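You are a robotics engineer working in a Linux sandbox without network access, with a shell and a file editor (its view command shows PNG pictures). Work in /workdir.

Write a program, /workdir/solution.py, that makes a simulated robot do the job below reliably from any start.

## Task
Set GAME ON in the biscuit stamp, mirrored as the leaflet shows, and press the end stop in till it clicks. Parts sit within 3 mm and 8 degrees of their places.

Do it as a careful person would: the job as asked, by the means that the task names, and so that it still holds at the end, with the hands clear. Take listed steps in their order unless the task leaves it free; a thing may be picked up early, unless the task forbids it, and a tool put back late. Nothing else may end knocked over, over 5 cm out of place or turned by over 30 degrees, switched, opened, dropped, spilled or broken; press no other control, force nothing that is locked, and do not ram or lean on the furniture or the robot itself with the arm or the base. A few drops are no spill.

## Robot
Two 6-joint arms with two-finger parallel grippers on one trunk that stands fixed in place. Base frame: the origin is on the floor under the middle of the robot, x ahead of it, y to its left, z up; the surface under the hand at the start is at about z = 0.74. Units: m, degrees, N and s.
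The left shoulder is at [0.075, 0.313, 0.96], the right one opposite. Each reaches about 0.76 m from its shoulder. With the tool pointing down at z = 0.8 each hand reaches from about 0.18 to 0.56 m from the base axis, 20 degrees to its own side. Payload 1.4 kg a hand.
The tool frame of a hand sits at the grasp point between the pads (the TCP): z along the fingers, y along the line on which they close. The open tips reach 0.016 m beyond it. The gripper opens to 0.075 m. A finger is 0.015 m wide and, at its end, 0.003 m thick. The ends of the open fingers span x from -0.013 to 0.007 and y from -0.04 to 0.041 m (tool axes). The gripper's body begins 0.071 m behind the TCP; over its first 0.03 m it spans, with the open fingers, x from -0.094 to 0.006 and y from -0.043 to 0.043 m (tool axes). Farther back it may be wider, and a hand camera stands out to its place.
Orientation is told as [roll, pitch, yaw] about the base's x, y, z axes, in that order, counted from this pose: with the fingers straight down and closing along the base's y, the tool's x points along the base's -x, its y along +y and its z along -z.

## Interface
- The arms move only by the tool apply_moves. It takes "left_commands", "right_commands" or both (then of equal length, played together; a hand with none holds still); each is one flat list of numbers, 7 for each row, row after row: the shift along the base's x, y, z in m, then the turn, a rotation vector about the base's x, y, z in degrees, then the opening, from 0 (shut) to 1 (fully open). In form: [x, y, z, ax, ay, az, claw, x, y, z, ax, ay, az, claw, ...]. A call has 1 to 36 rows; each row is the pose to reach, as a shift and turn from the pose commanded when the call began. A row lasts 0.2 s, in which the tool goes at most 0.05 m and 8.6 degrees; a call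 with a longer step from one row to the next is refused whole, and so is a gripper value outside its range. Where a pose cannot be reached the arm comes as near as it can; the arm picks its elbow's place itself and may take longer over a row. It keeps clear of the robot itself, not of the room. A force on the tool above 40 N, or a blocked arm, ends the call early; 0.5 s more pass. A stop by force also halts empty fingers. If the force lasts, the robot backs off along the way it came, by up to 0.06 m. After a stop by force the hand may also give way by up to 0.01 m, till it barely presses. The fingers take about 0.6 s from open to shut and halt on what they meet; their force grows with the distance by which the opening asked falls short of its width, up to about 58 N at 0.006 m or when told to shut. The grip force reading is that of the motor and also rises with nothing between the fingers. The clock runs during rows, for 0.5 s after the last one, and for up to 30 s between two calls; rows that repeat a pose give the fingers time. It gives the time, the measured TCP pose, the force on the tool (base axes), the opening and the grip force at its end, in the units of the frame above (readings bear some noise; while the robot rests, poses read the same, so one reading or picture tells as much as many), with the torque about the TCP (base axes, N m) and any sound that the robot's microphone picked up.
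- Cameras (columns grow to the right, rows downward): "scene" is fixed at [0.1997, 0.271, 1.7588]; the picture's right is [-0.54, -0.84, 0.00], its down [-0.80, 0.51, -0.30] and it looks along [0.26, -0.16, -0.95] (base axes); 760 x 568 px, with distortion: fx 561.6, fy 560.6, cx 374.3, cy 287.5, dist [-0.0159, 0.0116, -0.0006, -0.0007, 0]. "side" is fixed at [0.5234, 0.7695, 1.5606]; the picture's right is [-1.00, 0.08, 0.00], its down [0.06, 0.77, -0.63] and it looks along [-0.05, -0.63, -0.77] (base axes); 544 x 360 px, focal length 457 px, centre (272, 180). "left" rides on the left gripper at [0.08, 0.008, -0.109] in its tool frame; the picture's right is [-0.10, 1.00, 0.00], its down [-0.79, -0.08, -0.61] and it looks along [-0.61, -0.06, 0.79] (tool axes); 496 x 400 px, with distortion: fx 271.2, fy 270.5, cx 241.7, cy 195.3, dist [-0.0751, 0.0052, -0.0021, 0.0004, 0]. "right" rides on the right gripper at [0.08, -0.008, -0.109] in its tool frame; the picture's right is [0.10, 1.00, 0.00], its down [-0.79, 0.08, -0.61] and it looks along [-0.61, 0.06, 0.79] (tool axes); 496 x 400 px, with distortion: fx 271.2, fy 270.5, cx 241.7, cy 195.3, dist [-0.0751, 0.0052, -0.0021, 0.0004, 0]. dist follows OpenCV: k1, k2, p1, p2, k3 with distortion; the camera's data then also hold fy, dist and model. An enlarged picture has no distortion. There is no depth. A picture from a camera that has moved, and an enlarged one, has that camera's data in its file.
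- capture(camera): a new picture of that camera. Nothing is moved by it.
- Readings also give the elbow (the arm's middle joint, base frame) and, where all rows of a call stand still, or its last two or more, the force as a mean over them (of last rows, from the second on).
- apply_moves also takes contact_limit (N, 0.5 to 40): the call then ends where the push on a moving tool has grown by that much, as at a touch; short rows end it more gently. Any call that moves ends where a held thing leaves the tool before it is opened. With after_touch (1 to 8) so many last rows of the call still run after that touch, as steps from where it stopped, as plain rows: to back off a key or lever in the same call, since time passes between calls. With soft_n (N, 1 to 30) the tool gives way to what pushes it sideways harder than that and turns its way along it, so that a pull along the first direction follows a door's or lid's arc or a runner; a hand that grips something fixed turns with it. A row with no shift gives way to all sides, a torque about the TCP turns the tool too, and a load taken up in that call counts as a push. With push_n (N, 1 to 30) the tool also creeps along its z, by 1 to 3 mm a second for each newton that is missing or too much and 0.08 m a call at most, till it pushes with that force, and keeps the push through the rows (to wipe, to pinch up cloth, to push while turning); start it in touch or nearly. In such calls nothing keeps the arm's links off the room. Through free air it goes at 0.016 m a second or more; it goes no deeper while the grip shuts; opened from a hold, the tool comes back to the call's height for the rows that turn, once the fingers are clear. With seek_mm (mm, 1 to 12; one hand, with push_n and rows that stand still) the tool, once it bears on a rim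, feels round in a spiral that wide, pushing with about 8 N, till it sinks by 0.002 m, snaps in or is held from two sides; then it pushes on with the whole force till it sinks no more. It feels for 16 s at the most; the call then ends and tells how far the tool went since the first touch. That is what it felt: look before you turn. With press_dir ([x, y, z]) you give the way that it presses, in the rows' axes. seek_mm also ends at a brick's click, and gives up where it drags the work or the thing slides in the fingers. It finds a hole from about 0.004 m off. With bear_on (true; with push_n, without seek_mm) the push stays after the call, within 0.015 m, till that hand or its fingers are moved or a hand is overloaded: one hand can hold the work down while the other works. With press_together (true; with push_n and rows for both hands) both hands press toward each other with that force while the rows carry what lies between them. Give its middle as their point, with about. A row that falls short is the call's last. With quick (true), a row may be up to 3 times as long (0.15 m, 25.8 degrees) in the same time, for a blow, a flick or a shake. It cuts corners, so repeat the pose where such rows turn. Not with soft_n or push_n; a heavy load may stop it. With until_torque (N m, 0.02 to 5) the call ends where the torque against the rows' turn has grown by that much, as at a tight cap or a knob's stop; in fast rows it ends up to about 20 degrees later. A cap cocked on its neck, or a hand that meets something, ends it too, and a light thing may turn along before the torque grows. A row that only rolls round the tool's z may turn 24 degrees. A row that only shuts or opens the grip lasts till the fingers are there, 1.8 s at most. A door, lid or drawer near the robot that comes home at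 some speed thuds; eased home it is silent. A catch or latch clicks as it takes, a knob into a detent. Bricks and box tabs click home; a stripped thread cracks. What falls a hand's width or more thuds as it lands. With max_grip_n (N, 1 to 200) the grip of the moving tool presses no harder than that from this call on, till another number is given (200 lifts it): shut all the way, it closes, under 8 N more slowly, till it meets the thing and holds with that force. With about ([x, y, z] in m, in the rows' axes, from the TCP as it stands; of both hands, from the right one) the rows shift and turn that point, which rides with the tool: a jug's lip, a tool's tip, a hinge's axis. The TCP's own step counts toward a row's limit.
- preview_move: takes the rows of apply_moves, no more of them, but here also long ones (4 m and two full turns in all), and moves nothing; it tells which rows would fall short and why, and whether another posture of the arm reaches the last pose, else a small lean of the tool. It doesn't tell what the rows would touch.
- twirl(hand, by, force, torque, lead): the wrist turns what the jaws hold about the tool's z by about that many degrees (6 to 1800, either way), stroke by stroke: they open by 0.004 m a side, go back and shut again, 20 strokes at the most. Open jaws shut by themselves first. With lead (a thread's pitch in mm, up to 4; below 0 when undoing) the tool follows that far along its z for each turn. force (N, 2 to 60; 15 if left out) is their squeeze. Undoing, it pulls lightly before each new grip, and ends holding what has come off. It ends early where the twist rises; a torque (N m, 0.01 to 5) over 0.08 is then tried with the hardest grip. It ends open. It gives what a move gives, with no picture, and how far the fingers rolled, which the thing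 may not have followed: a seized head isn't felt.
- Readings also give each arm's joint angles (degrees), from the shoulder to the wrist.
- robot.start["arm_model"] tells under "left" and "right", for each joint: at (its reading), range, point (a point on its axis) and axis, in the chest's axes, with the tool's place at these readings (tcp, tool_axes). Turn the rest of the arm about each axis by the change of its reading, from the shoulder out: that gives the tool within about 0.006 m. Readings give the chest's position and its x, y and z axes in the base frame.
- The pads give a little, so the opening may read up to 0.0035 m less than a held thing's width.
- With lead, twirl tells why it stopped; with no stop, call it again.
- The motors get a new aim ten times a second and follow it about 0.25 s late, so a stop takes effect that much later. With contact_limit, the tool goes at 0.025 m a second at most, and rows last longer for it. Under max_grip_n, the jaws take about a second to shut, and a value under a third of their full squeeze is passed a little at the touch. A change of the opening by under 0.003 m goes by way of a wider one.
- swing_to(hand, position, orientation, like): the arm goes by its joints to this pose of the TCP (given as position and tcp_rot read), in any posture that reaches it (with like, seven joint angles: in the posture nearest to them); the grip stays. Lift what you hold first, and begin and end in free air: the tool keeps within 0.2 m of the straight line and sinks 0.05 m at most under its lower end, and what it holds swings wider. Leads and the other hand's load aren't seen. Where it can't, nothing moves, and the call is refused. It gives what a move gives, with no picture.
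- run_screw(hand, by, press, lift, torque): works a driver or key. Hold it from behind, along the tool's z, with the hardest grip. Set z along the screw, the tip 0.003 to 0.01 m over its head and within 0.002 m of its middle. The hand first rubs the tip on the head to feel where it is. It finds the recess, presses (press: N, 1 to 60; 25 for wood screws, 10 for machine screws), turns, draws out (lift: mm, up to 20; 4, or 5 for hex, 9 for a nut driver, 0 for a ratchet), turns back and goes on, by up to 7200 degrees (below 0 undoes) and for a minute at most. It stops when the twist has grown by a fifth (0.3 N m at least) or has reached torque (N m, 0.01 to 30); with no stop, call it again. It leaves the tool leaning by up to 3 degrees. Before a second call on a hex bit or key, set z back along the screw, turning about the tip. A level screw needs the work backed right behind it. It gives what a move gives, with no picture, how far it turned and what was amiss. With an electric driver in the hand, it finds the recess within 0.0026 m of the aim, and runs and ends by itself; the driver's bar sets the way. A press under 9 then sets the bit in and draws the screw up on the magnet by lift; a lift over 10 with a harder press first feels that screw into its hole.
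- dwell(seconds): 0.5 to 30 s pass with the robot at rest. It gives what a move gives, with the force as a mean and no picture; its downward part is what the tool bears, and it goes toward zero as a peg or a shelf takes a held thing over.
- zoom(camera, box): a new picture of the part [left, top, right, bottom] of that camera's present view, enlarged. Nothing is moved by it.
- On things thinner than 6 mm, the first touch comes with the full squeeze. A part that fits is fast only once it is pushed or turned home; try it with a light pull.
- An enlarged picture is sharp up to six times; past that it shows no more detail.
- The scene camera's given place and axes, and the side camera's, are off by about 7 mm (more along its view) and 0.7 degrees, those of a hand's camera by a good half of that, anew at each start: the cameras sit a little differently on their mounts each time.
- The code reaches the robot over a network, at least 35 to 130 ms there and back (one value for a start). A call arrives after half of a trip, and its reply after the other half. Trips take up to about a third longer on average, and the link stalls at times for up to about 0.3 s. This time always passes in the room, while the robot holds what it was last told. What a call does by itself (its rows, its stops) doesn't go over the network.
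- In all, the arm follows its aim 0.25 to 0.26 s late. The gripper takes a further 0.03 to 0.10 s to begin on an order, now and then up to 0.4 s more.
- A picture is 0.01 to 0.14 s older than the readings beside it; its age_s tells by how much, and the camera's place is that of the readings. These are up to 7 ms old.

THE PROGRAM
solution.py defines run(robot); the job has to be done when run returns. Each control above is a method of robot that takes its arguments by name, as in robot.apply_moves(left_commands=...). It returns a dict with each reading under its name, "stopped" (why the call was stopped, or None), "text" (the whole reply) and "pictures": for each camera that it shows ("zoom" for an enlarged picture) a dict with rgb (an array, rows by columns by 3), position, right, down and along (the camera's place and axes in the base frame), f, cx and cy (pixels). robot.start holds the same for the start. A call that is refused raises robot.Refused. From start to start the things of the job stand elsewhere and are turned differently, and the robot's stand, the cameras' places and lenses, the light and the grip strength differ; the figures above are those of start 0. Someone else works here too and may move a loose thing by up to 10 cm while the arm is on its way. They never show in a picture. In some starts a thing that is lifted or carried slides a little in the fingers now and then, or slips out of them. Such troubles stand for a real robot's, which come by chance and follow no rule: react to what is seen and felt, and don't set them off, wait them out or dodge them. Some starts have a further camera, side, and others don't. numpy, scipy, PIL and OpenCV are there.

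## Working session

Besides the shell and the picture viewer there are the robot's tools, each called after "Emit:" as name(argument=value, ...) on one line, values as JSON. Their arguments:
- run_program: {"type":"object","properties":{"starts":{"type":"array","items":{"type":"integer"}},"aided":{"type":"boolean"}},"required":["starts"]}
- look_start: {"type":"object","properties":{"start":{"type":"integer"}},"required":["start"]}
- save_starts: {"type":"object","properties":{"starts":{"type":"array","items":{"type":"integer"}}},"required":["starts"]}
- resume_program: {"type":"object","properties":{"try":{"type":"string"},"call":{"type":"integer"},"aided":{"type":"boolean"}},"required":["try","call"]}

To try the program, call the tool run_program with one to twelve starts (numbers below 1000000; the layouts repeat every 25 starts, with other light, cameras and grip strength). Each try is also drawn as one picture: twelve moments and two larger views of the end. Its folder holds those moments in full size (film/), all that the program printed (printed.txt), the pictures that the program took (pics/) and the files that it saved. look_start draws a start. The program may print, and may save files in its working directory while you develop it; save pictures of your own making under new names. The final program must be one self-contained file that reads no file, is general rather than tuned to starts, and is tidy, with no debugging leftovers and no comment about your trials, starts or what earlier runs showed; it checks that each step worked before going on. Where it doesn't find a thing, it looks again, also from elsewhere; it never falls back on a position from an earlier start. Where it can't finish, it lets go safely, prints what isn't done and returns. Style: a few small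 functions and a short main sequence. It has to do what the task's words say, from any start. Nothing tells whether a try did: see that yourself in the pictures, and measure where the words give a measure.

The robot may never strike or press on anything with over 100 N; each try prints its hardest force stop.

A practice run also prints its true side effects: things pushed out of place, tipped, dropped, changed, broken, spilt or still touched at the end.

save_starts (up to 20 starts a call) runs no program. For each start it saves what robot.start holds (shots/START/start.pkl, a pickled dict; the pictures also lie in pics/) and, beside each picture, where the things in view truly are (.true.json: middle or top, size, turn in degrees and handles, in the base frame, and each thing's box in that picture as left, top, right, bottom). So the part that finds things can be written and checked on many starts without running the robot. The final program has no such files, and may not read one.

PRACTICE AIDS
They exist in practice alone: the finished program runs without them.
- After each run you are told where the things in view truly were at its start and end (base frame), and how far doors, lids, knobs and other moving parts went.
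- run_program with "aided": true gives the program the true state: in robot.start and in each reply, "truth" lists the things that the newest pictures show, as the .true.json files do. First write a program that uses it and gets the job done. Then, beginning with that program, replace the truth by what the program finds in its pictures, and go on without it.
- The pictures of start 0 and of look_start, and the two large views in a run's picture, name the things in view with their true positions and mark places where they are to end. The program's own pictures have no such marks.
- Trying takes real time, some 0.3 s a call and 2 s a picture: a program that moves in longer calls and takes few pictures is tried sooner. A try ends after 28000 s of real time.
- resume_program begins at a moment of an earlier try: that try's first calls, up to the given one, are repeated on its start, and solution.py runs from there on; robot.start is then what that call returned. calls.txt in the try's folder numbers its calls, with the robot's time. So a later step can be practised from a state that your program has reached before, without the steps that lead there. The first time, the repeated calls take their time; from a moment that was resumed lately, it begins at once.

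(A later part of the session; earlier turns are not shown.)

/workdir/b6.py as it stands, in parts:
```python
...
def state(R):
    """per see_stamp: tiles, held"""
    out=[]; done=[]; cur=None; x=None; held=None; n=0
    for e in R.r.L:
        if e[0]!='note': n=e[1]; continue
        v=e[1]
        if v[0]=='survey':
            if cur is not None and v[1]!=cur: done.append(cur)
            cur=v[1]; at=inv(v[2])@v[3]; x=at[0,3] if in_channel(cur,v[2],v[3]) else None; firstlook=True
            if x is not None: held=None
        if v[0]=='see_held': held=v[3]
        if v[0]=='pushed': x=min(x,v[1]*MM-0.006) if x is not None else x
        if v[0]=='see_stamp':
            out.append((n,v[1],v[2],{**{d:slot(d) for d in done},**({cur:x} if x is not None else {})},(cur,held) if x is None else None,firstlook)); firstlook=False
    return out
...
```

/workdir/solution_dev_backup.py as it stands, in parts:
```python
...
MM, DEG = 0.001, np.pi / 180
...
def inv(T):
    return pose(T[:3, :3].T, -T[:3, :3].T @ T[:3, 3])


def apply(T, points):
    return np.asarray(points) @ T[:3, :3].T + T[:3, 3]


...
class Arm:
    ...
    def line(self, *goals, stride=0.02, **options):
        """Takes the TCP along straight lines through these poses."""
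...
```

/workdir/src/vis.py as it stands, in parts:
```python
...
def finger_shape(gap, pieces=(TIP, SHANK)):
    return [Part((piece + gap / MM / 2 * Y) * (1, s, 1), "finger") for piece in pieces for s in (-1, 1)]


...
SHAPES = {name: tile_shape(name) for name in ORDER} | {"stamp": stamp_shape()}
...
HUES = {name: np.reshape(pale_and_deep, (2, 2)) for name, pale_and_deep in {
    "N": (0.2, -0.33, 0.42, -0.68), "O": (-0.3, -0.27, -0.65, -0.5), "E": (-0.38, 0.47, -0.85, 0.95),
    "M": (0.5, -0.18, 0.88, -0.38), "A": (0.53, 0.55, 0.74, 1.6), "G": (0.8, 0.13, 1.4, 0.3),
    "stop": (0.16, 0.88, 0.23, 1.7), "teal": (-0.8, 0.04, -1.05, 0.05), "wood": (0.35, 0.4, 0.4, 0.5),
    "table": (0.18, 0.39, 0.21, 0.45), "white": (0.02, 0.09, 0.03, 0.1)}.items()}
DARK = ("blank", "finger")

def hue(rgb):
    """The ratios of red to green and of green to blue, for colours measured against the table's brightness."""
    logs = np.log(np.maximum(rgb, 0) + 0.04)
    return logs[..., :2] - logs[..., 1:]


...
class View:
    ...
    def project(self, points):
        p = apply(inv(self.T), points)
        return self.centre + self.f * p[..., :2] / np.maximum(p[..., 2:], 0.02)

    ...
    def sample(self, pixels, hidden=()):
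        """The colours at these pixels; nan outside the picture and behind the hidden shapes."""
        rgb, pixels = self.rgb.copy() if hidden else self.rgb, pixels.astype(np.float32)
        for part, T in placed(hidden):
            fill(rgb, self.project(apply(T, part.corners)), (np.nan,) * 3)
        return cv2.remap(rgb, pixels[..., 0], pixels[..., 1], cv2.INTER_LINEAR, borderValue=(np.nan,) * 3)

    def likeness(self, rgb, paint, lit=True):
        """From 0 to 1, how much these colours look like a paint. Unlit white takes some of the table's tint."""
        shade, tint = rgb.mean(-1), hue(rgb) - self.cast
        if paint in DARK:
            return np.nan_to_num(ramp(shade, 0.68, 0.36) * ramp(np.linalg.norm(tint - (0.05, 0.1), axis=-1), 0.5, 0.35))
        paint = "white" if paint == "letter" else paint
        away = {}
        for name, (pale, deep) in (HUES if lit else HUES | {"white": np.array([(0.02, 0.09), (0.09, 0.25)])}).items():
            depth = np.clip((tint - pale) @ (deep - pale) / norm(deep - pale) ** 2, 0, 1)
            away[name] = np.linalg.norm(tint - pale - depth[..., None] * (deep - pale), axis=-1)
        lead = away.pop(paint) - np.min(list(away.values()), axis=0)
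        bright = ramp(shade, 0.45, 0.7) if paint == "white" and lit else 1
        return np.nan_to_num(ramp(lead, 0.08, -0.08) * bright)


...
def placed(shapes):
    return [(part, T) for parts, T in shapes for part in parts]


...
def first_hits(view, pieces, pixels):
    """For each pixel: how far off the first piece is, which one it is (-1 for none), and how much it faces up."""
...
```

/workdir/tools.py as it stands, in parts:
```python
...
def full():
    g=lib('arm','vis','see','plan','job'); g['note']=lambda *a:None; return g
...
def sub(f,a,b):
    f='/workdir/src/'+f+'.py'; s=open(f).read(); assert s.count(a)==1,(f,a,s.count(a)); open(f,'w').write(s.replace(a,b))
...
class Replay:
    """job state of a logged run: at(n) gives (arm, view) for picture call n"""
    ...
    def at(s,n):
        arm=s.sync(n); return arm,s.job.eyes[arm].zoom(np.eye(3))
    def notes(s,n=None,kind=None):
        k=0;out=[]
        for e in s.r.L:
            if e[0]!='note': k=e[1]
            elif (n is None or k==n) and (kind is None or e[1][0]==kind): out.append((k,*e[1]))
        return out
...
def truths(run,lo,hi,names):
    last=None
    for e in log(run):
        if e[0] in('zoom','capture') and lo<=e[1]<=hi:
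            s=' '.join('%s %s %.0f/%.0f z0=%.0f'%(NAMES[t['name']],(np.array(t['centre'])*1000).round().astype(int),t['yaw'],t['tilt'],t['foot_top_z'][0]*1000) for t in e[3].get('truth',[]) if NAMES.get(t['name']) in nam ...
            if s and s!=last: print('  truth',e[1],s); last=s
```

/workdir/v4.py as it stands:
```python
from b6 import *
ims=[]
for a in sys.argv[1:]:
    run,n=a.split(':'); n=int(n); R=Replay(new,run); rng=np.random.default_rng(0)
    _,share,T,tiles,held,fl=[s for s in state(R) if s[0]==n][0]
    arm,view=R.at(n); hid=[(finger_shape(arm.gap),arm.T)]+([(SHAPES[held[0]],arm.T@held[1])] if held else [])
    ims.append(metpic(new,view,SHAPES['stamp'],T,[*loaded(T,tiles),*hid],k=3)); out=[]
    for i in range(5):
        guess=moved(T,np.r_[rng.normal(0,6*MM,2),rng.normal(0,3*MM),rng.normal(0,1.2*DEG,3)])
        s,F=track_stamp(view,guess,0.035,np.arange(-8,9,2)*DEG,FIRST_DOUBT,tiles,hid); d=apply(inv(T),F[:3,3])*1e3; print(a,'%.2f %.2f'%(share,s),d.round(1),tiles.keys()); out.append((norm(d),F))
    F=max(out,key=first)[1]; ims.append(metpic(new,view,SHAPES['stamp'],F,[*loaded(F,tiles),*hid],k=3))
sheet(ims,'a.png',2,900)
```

View /workdir/pics/a.png

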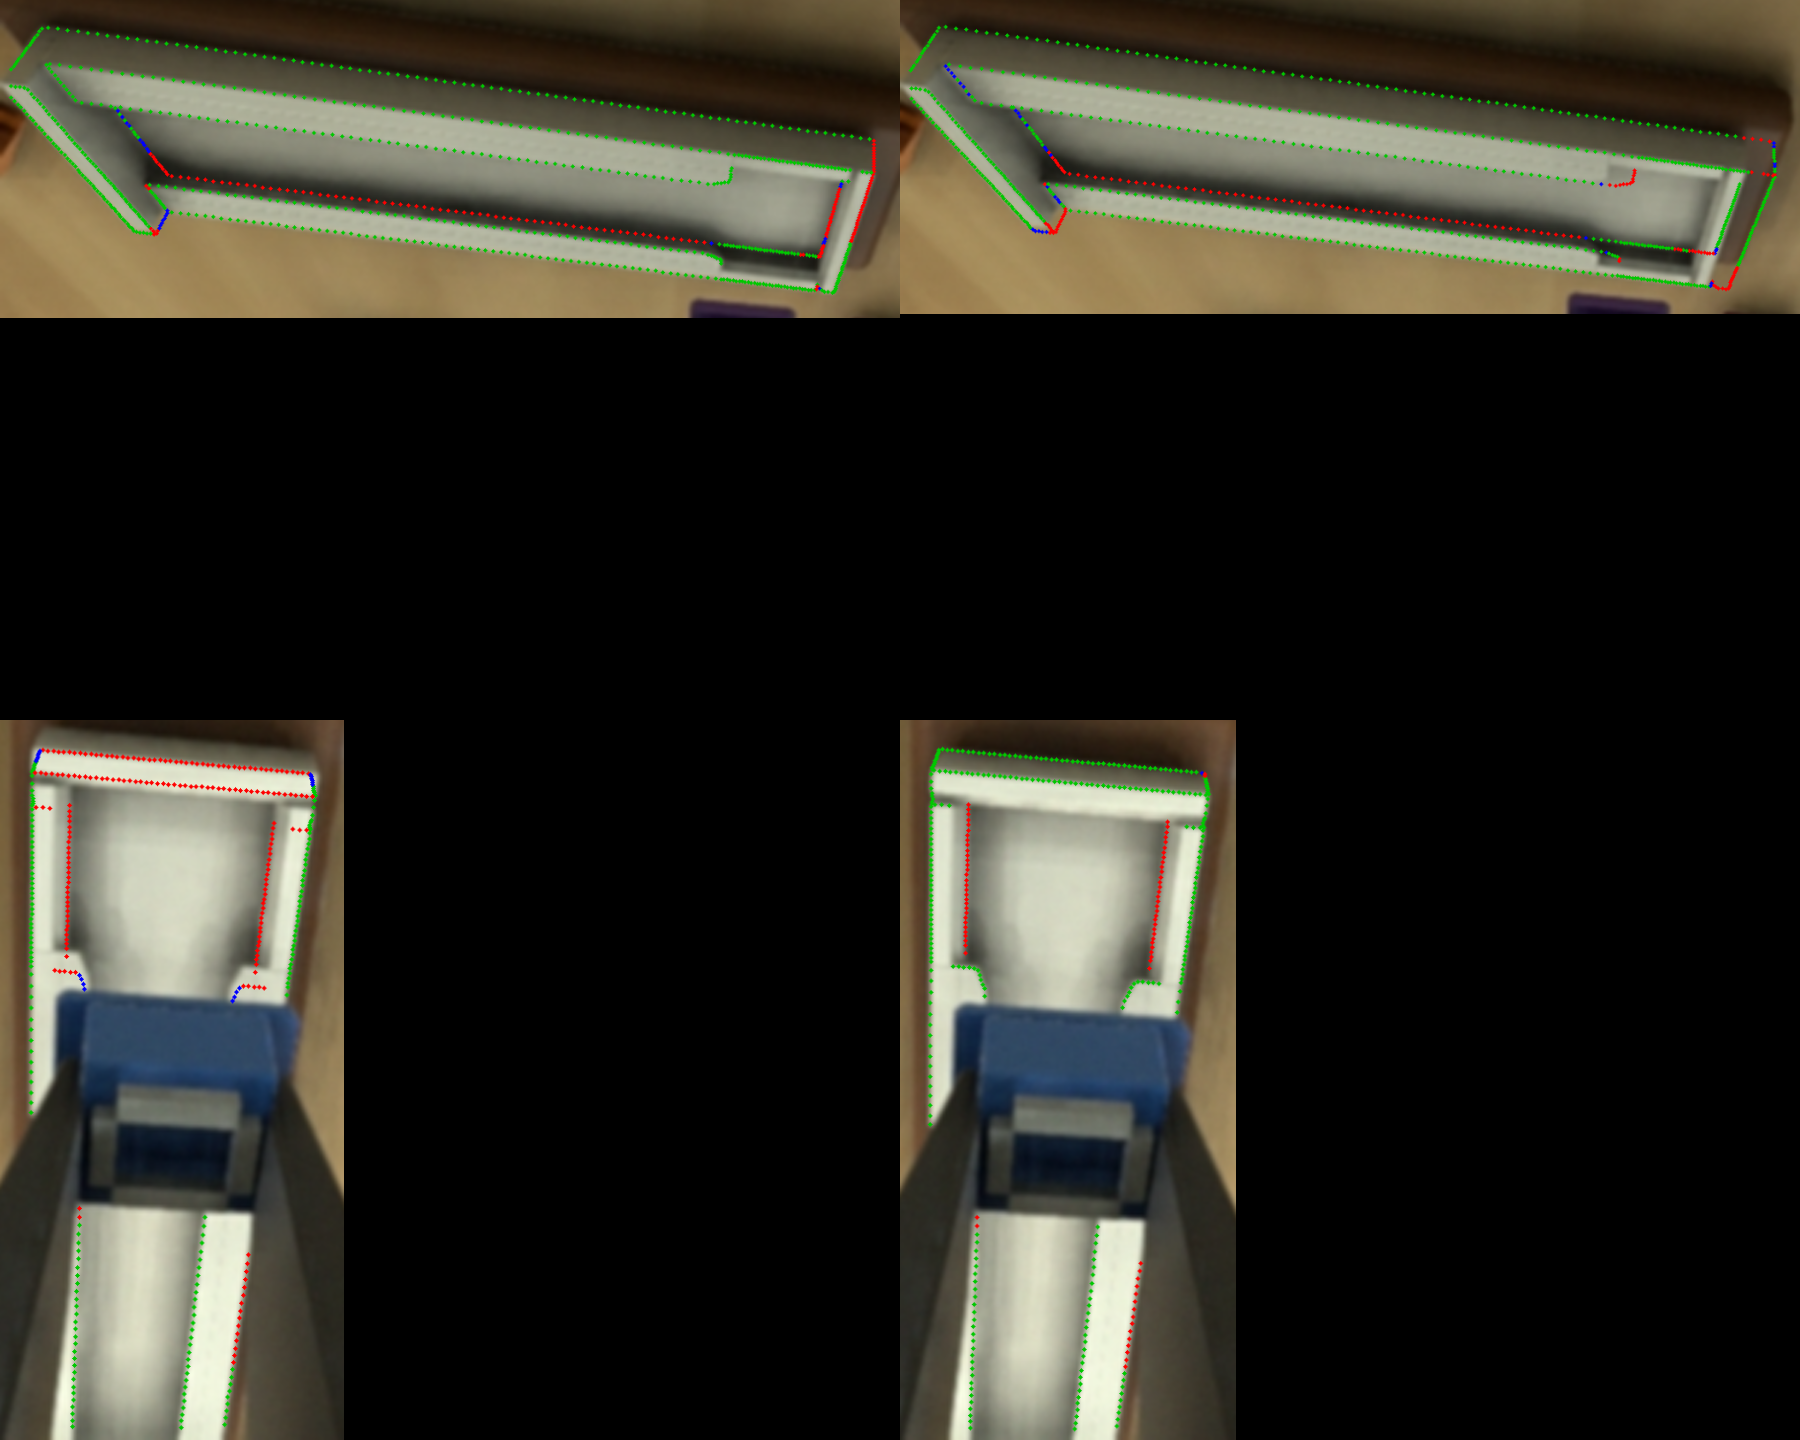

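```bash
cd /workdir; export OMP_NUM_THREADS=1; cat > c2.py <<'E'
from b6 import *
W=[];S=[]
for run in sys.argv[1:]:
    R=Replay(new,run); notes=R.notes(None,'see_stamp')
    for i,(n,_,share,T) in enumerate(notes):
        if i%5 or share<0.75 or T[2,3]<0.7305: continue
        arm,view=R.at(n); eye=apply(inv(T),view.T[:3,3]); hid=[(finger_shape(arm.gap),arm.T)]
        pieces=placed([(SHAPES['stamp'],T),*hid])
        for pts,out in (([(s*95.5,y,14) for s in(-1,1) for y in range(-20,21,4)]+[(x,s*23.3,14) for s in(-1,1) for x in range(-80,81,16)],W),
                        ([(s*89,y,17.5) for s in(-1,1) for y in range(-16,17,4)]+[(x,s*20.65,17.5) for s in(-1,1) for x in range(-80,81,16)],S)):
            P=apply(T,np.array(pts)*MM); px=view.project(P); r,which,up=first_hits(view,pieces,px); d=apply(inv(view.T),P)[:,2]
            graze=np.abs(eye[0])>0.12 if out is S else True
            ok=np.abs(r-d)<0.3*MM
            if out is S: ok&=np.where(np.abs(np.array(pts)[:,0])>88,abs(eye[0])>0.125,abs(eye[1])>0.055)
            c=view.sample(px[None])[0][ok]; c=c[np.isfinite(c[:,0])]
            out+=[[x.mean(),*(hue(x)-view.cast)] for x in c]
W,S=np.array(W),np.array(S); im=np.full((900,1800,3),255,np.uint8)
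for A,col in((W,(0,0,255)),(S,(255,0,0))):
    for s,a,b in A:
        cv2.circle(im,(int(150+a*1200),int(750-b*1200)),1,col,-1); cv2.circle(im,(int(1050+a*1200),int(850-s*500)),1,col,-1)
for v in np.arange(0,.61,.1):
    for x0 in(150,1050): cv2.line(im,(int(x0+v*1200),0),(int(x0+v*1200),900),(200,200,200)); cv2.putText(im,'%.1f'%v,(int(x0+v*1200),890),0,.5,0)
    cv2.line(im,(0,int(750-v*1200)),(900,int(750-v*1200)),(200,200,200)); cv2.putText(im,'%.1f'%v,(5,int(750-v*1200)),0,.5,0)
for v in np.arange(0,1.7,.2): cv2.line(im,(950,int(850-v*500)),(1800,int(850-v*500)),(200,200,200)); cv2.putText(im,'%.1f'%v,(955,int(850-v*500)),0,.5,0)
cv2.imwrite('pics/b.png',im)
E
python3 c2.py 012_start{25,26,28,29,30,31,32,33,34,35,36}
```

```text
(no output)
```

View /workdir/pics/b.png

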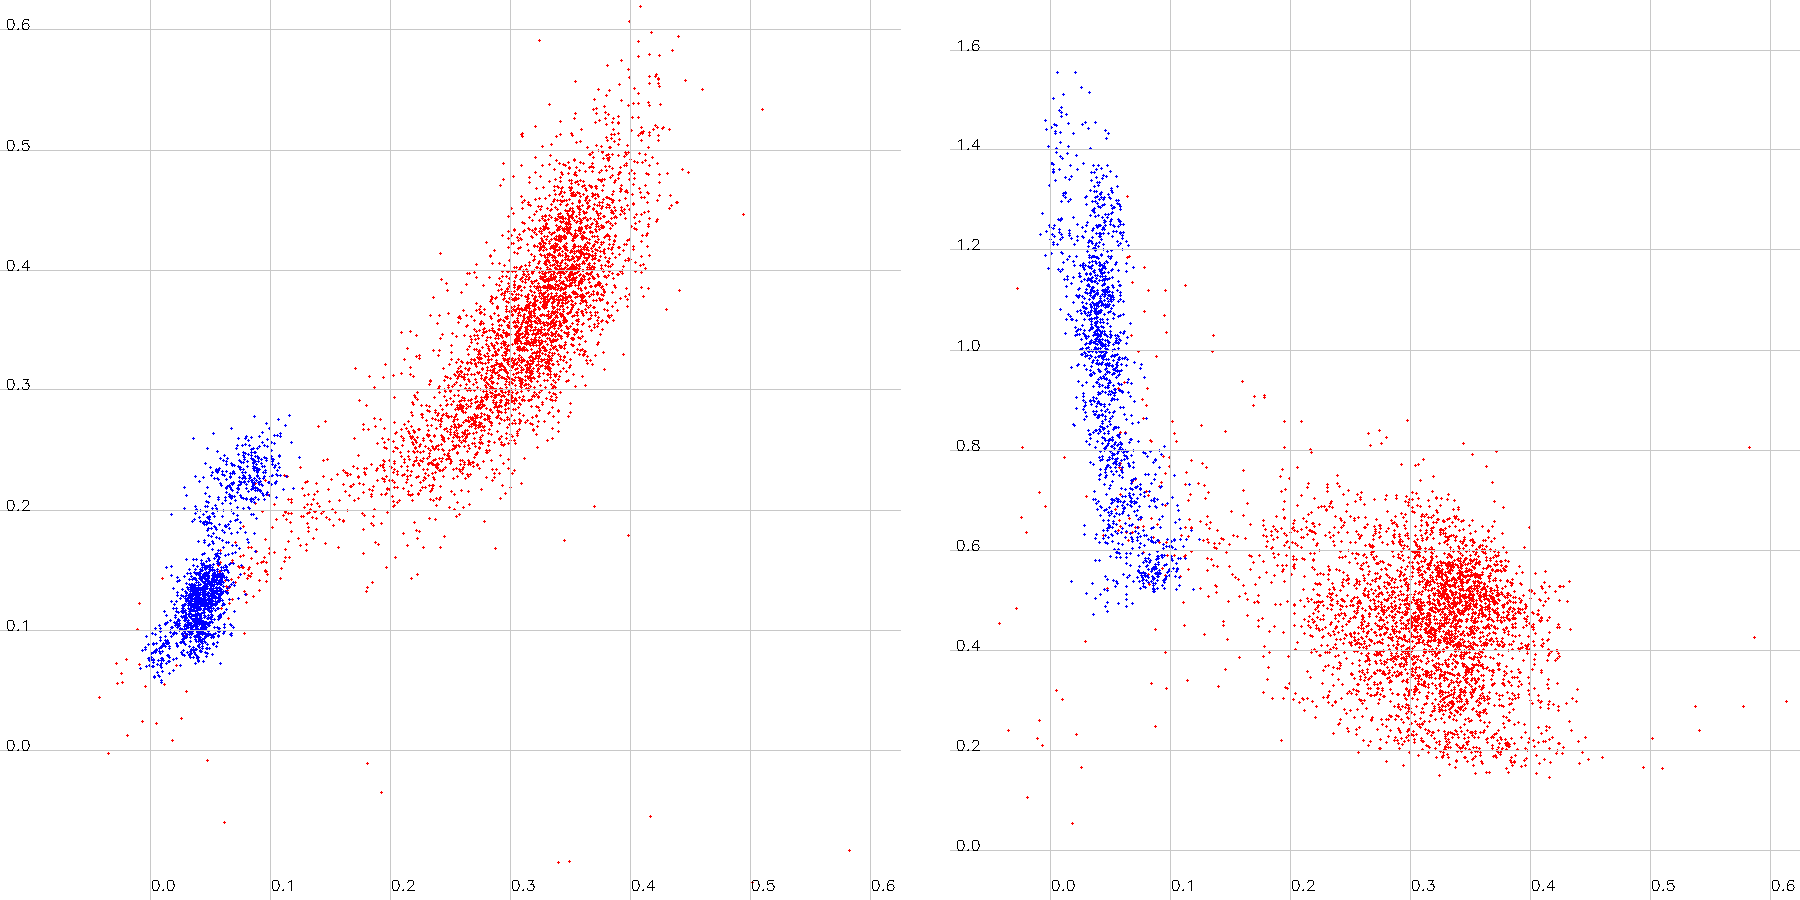

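```bash
cd /workdir; export OMP_NUM_THREADS=1; python3 - <<'E'
from tools import *
sub('vis','''(HUES if lit else HUES | {"white": np.array([(0.02, 0.09), (0.09, 0.25)])}).items():''','''(HUES if lit else HUES | UNLIT).items():''')
sub('vis','''DARK = ("blank", "finger")''','''UNLIT = {"white": np.array([(0.02, 0.09), (0.08, 0.25)]), "wood": np.array([(0.18, 0.21), (0.4, 0.5)])}
DARK = ("blank", "finger")''')
E
(timeout 1500 python3 b6.py 012_start{36,31,26,28,30} > o1.txt 2>&1 & timeout 1500 python3 b6.py 012_start{25,32,29,34,35,33} > o2.txt 2>&1; wait); grep -v 'z 72[78] .* z 73[789]' o1.txt o2.txt | cut -d: -f2
```

```text
012_start36 49 share old [0.59 0.83 0.9 ] new [0.59 0.87 0.9 ]
     60 0 old 0.80 z 729 [-0.   0.1 -0.1] new 0.70 z 737 [ 0.8 -5.3  8.7]
    573 1 old 0.86 z 739 [-0.3 -5.7 10.6] new 0.94 z 739 [-0.3 -5.6 10.4]
012_start31 40 share old [0.53 0.55 0.88] new [0.54 0.74 0.88]
    568 1 old 0.53 z 733 [ 0.2  0.5 -0.1] new 0.55 z 733 [ 0.2  0.5 -0.2]
    592 1 old 0.53 z 734 [0.2 0.5 0.4] new 0.54 z 734 [0.2 0.5 0.4]
012_start26 25 share old [0.57 0.89 0.91] new [0.57 0.89 0.91]
012_start28 24 share old [0.81 0.87 0.9 ] new [0.79 0.87 0.9 ]
012_start30 9 share old [0.82 0.89 0.9 ] new [0.79 0.89 0.92]
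012_start25 41 share old [0.52 0.53 0.86] new [0.74 0.85 0.91]
012_start32 26 share old [0.74 0.86 0.88] new [0.74 0.86 0.89]
    574 1 old 0.80 z 747 [-4.2 -1.3  3.8] new 0.89 z 743 [-0.1  0.2  0. ]
012_start29 27 share old [0.54 0.87 0.89] new [0.57 0.87 0.89]
     87 1 old 0.93 z 738 [-0.5 -3.1 -0.2] new 0.89 z 738 [-0.5 -3.1 -0.3]
    176 1 old 0.91 z 739 [-0.4 -3.5 -0.6] new 0.91 z 739 [-0.4 -3.5 -0.6]
    459 1 old 0.91 z 739 [-0.3 -3.2 -0.3] new 0.91 z 739 [-0.4 -3.2 -0.3]
012_start34 24 share old [0.75 0.87 0.91] new [0.75 0.88 0.91]
    538 1 old 0.90 z 747 [-0.4  5.   4.5] new 0.94 z 743 [0.2 0.2 0.1]
012_start35 29 share old [0.81 0.85 0.89] new [0.78 0.83 0.89]
012_start33 24 share old [0.7  0.84 0.89] new [0.66 0.84 0.89]
```

```bash
cd /workdir; export OMP_NUM_THREADS=1; python3 v4.py 012_start31:568 012_start31:592
```

```text
012_start31:568 0.53 0.55 [ 0.  -0.  -0.1] dict_keys(['N', 'O', 'blank', 'E', 'M', 'A', 'G', 'stop'])
012_start31:568 0.53 0.55 [ 0.1  0.1 -0.3] dict_keys(['N', 'O', 'blank', 'E', 'M', 'A', 'G', 'stop'])
012_start31:568 0.53 0.55 [ 0.1  0.1 -0.3] dict_keys(['N', 'O', 'blank', 'E', 'M', 'A', 'G', 'stop'])
012_start31:568 0.53 0.55 [ 0.  -0.2 -0. ] dict_keys(['N', 'O', 'blank', 'E', 'M', 'A', 'G', 'stop'])
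012_start31:568 0.53 0.55 [ 0.1  0.1 -0.3] dict_keys(['N', 'O', 'blank', 'E', 'M', 'A', 'G', 'stop'])
012_start31:592 0.53 0.55 [ 0.   0.  -0.2] dict_keys(['N', 'O', 'blank', 'E', 'M', 'A', 'G', 'stop'])
012_start31:592 0.53 0.55 [ 0.1  0.1 -0.4] dict_keys(['N', 'O', 'blank', 'E', 'M', 'A', 'G', 'stop'])
012_start31:592 0.53 0.55 [ 0.1  0.1 -0.4] dict_keys(['N', 'O', 'blank', 'E', 'M', 'A', 'G', 'stop'])
012_start31:592 0.53 0.55 [ 0.1 -0.2 -0.2] dict_keys(['N', 'O', 'blank', 'E', 'M', 'A', 'G', 'stop'])
012_start31:592 0.53 0.55 [ 0.1  0.1 -0.4] dict_keys(['N', 'O', 'blank', 'E', 'M', 'A', 'G', 'stop'])
```

View /workdir/pics/a.png

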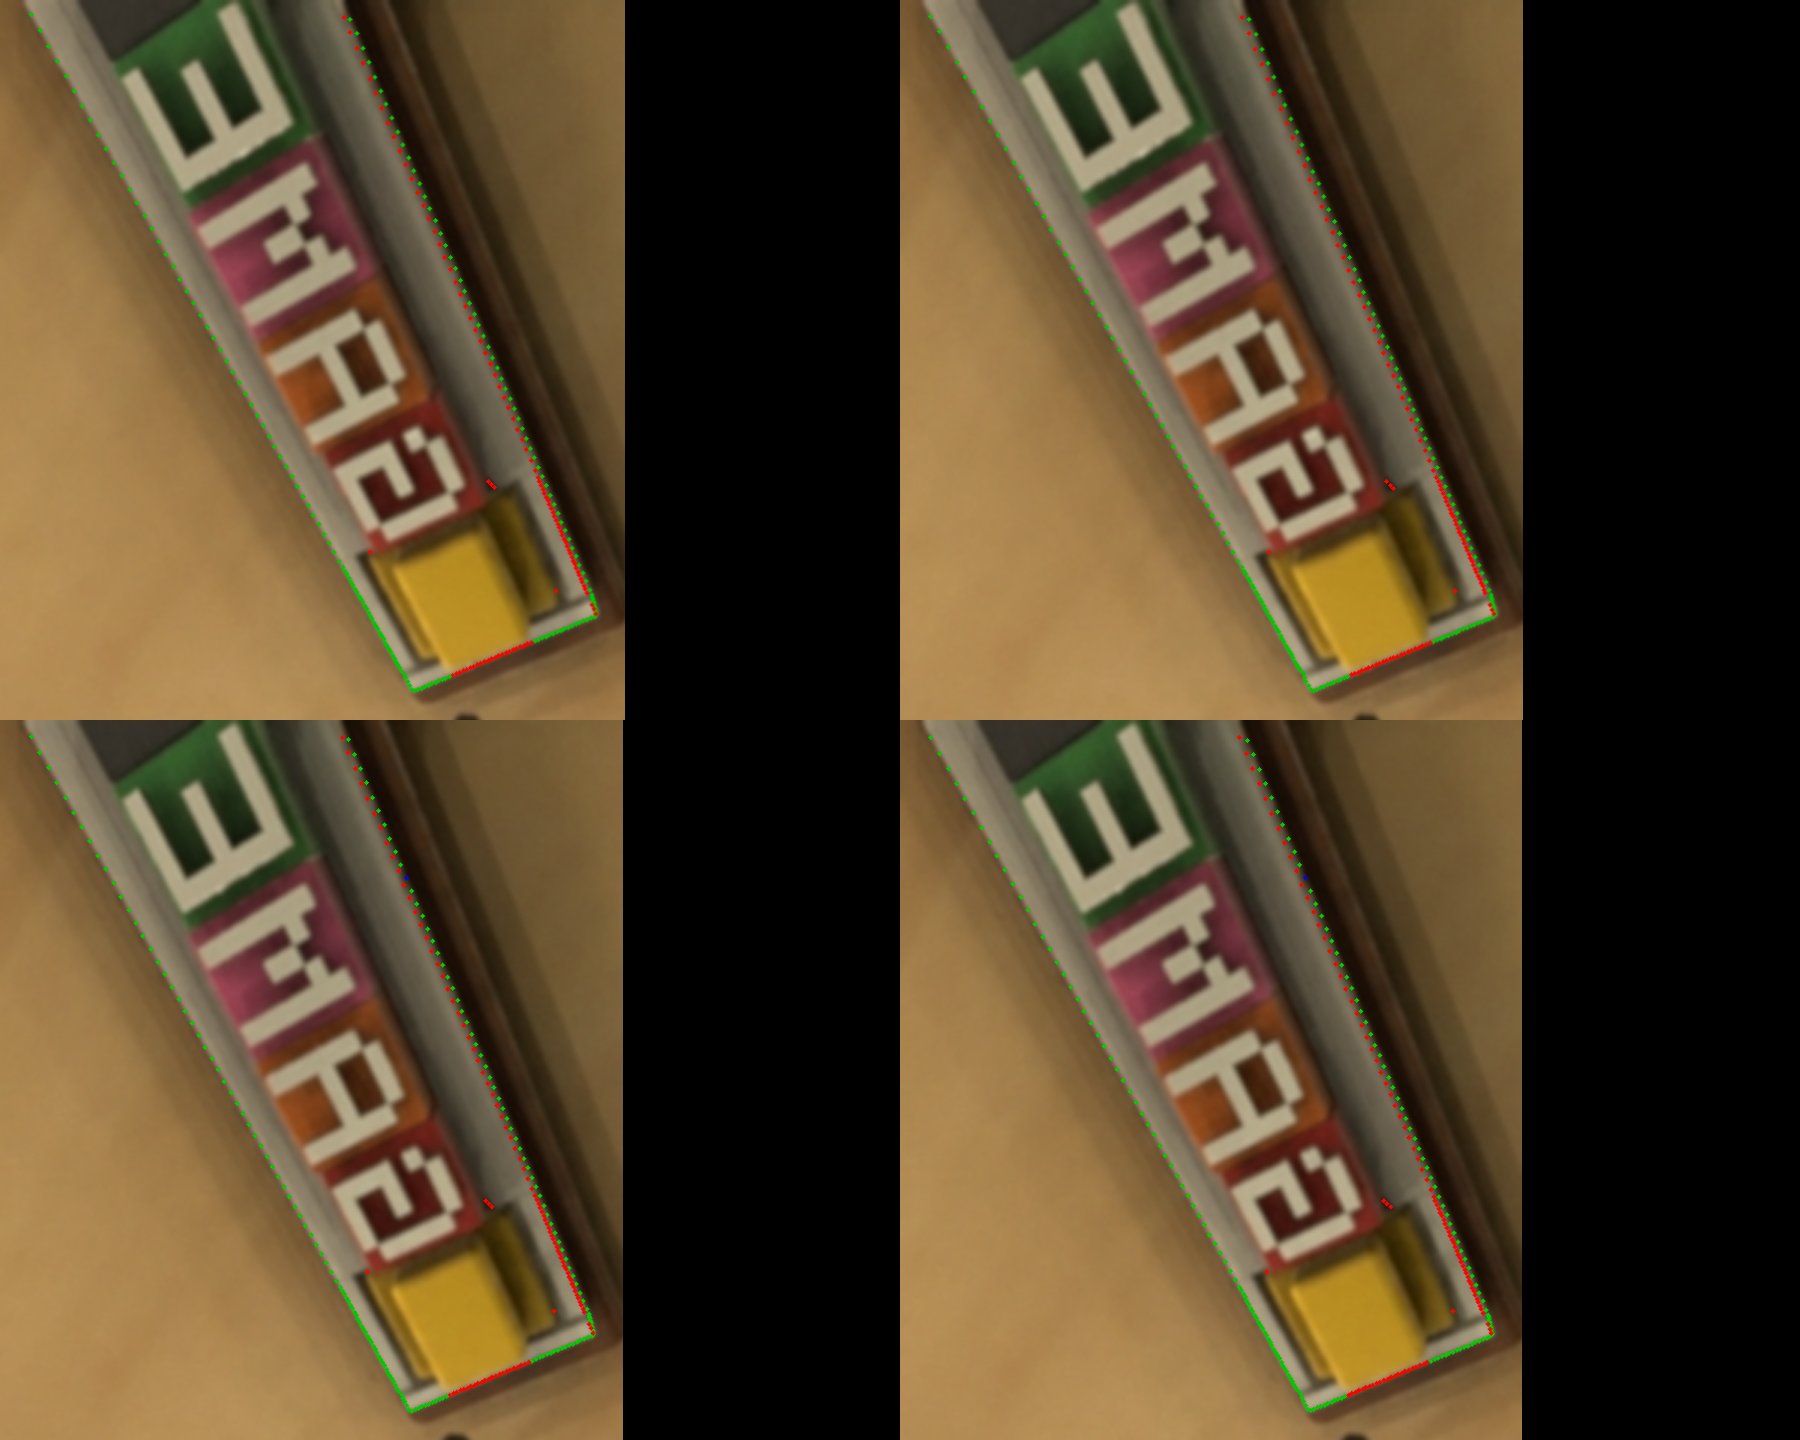

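```bash
cd /workdir; export OMP_NUM_THREADS=1; python3 lg.py 012_start27 tile fallen off SETBACK | cut -c1-110 | tail -42; python3 -c "
from tools import *
truths('012_start27',380,2000,('N','stamp'))" | awk 'NR%3==0' | head -20
```

```text
11 tile scene N 1.80 <466.2 -47.9 738.3|-0.4 0.2 23.2>
11 off N [59.8 136.2 -18.3 -0.0 0.9 -155.2]
89 SETBACK N it did not go into the bay
93 off N [522.9 107.8 -759.1 -0.5 0.5 -178.2]
161 SETBACK N it did not go into the bay
165 off N [522.4 99.8 -760.2 -0.8 0.8 -179.3]
176 tile scene N 2.12 <349.3 -1.4 737.9|-0.5 -0.6 -0.6>
176 off N [179.8 90.3 -19.3 -2.0 1.8 -179.9]
257 SETBACK N it did not go into the bay
261 off N [516.7 101.1 -762.4 -1.3 1.1 -179.4]
334 SETBACK N it did not go into the bay
338 off N [513.8 102.0 -763.3 -1.5 1.2 -179.4]
349 tile scene N 2.15 <347.9 1.0 738.4|-0.8 -0.1 40.7>
349 off N [178.7 87.7 -19.3 -1.4 2.5 -138.7]
438 tile scene N 2.19 <383.1 88.0 758.5|0.3 -1.1 -180.0>
438 off N [145.0 0.1 0.0 1.2 0.2 0.6]
454 SETBACK N it jams in the channel
459 tile scene N 2.22 <394.8 87.4 758.4|0.3 -1.1 -179.9>
459 off N [145.2 0.1 -0.1 1.2 0.2 0.6]
479 tile scene N 2.18 <395.6 88.6 758.8|-0.1 -1.2 -180.0>
479 off N [144.7 -0.8 0.1 0.8 0.1 0.6]
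495 SETBACK N it jams in the channel
500 tile scene N 2.25 <408.3 88.3 758.5|0.3 -1.1 179.8>
500 off N [144.6 -0.3 -0.1 1.3 0.2 0.5]
520 tile scene N 2.21 <408.8 89.1 758.7|-0.2 -1.2 179.9>
520 off N [144.4 -1.0 0.1 0.8 0.1 0.6]
536 SETBACK N it jams in the channel
541 tile scene N 2.19 <421.7 88.4 758.5|0.0 -1.1 179.9>
541 off N [144.0 -0.8 -0.1 1.0 0.1 0.7]
561 tile scene N 2.22 <424.7 88.9 758.7|-0.1 -1.2 179.5>
561 off N [141.3 -1.2 0.2 0.8 0.1 0.2]
577 SETBACK N it jams in the channel
582 tile scene N 1.95 <440.9 87.9 758.5|-0.5 -1.3 179.5>
582 off N [141.2 -0.8 -0.1 0.4 0.1 0.1]
602 tile scene N 1.92 <442.9 88.9 758.6|-0.4 -1.2 180.0>
602 off N [139.4 -1.8 0.1 0.5 0.1 0.7]
618 SETBACK N it jams in the channel
  truth 392 stamp [444  97 756] -1/0 z0=740 N [373  98 775] 180/0 z0=765
  truth 417 stamp [444  97 756] -1/0 z0=740 N [373  98 775] -180/0 z0=765
  truth 453 stamp [455  97 756] -1/0 z0=740 N [385  97 775] -180/0 z0=765
  truth 494 stamp [468  97 756] -1/0 z0=740 N [398  98 775] 180/0 z0=765
  truth 535 stamp [481  97 756] -1/0 z0=740 N [412  98 775] 180/0 z0=765
  truth 576 stamp [497  96 756] -1/0 z0=740 N [431  98 775] 180/0 z0=765
  truth 600 stamp [498  96 756] -1/0 z0=740 N [433  99 775] 180/0 z0=765
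```

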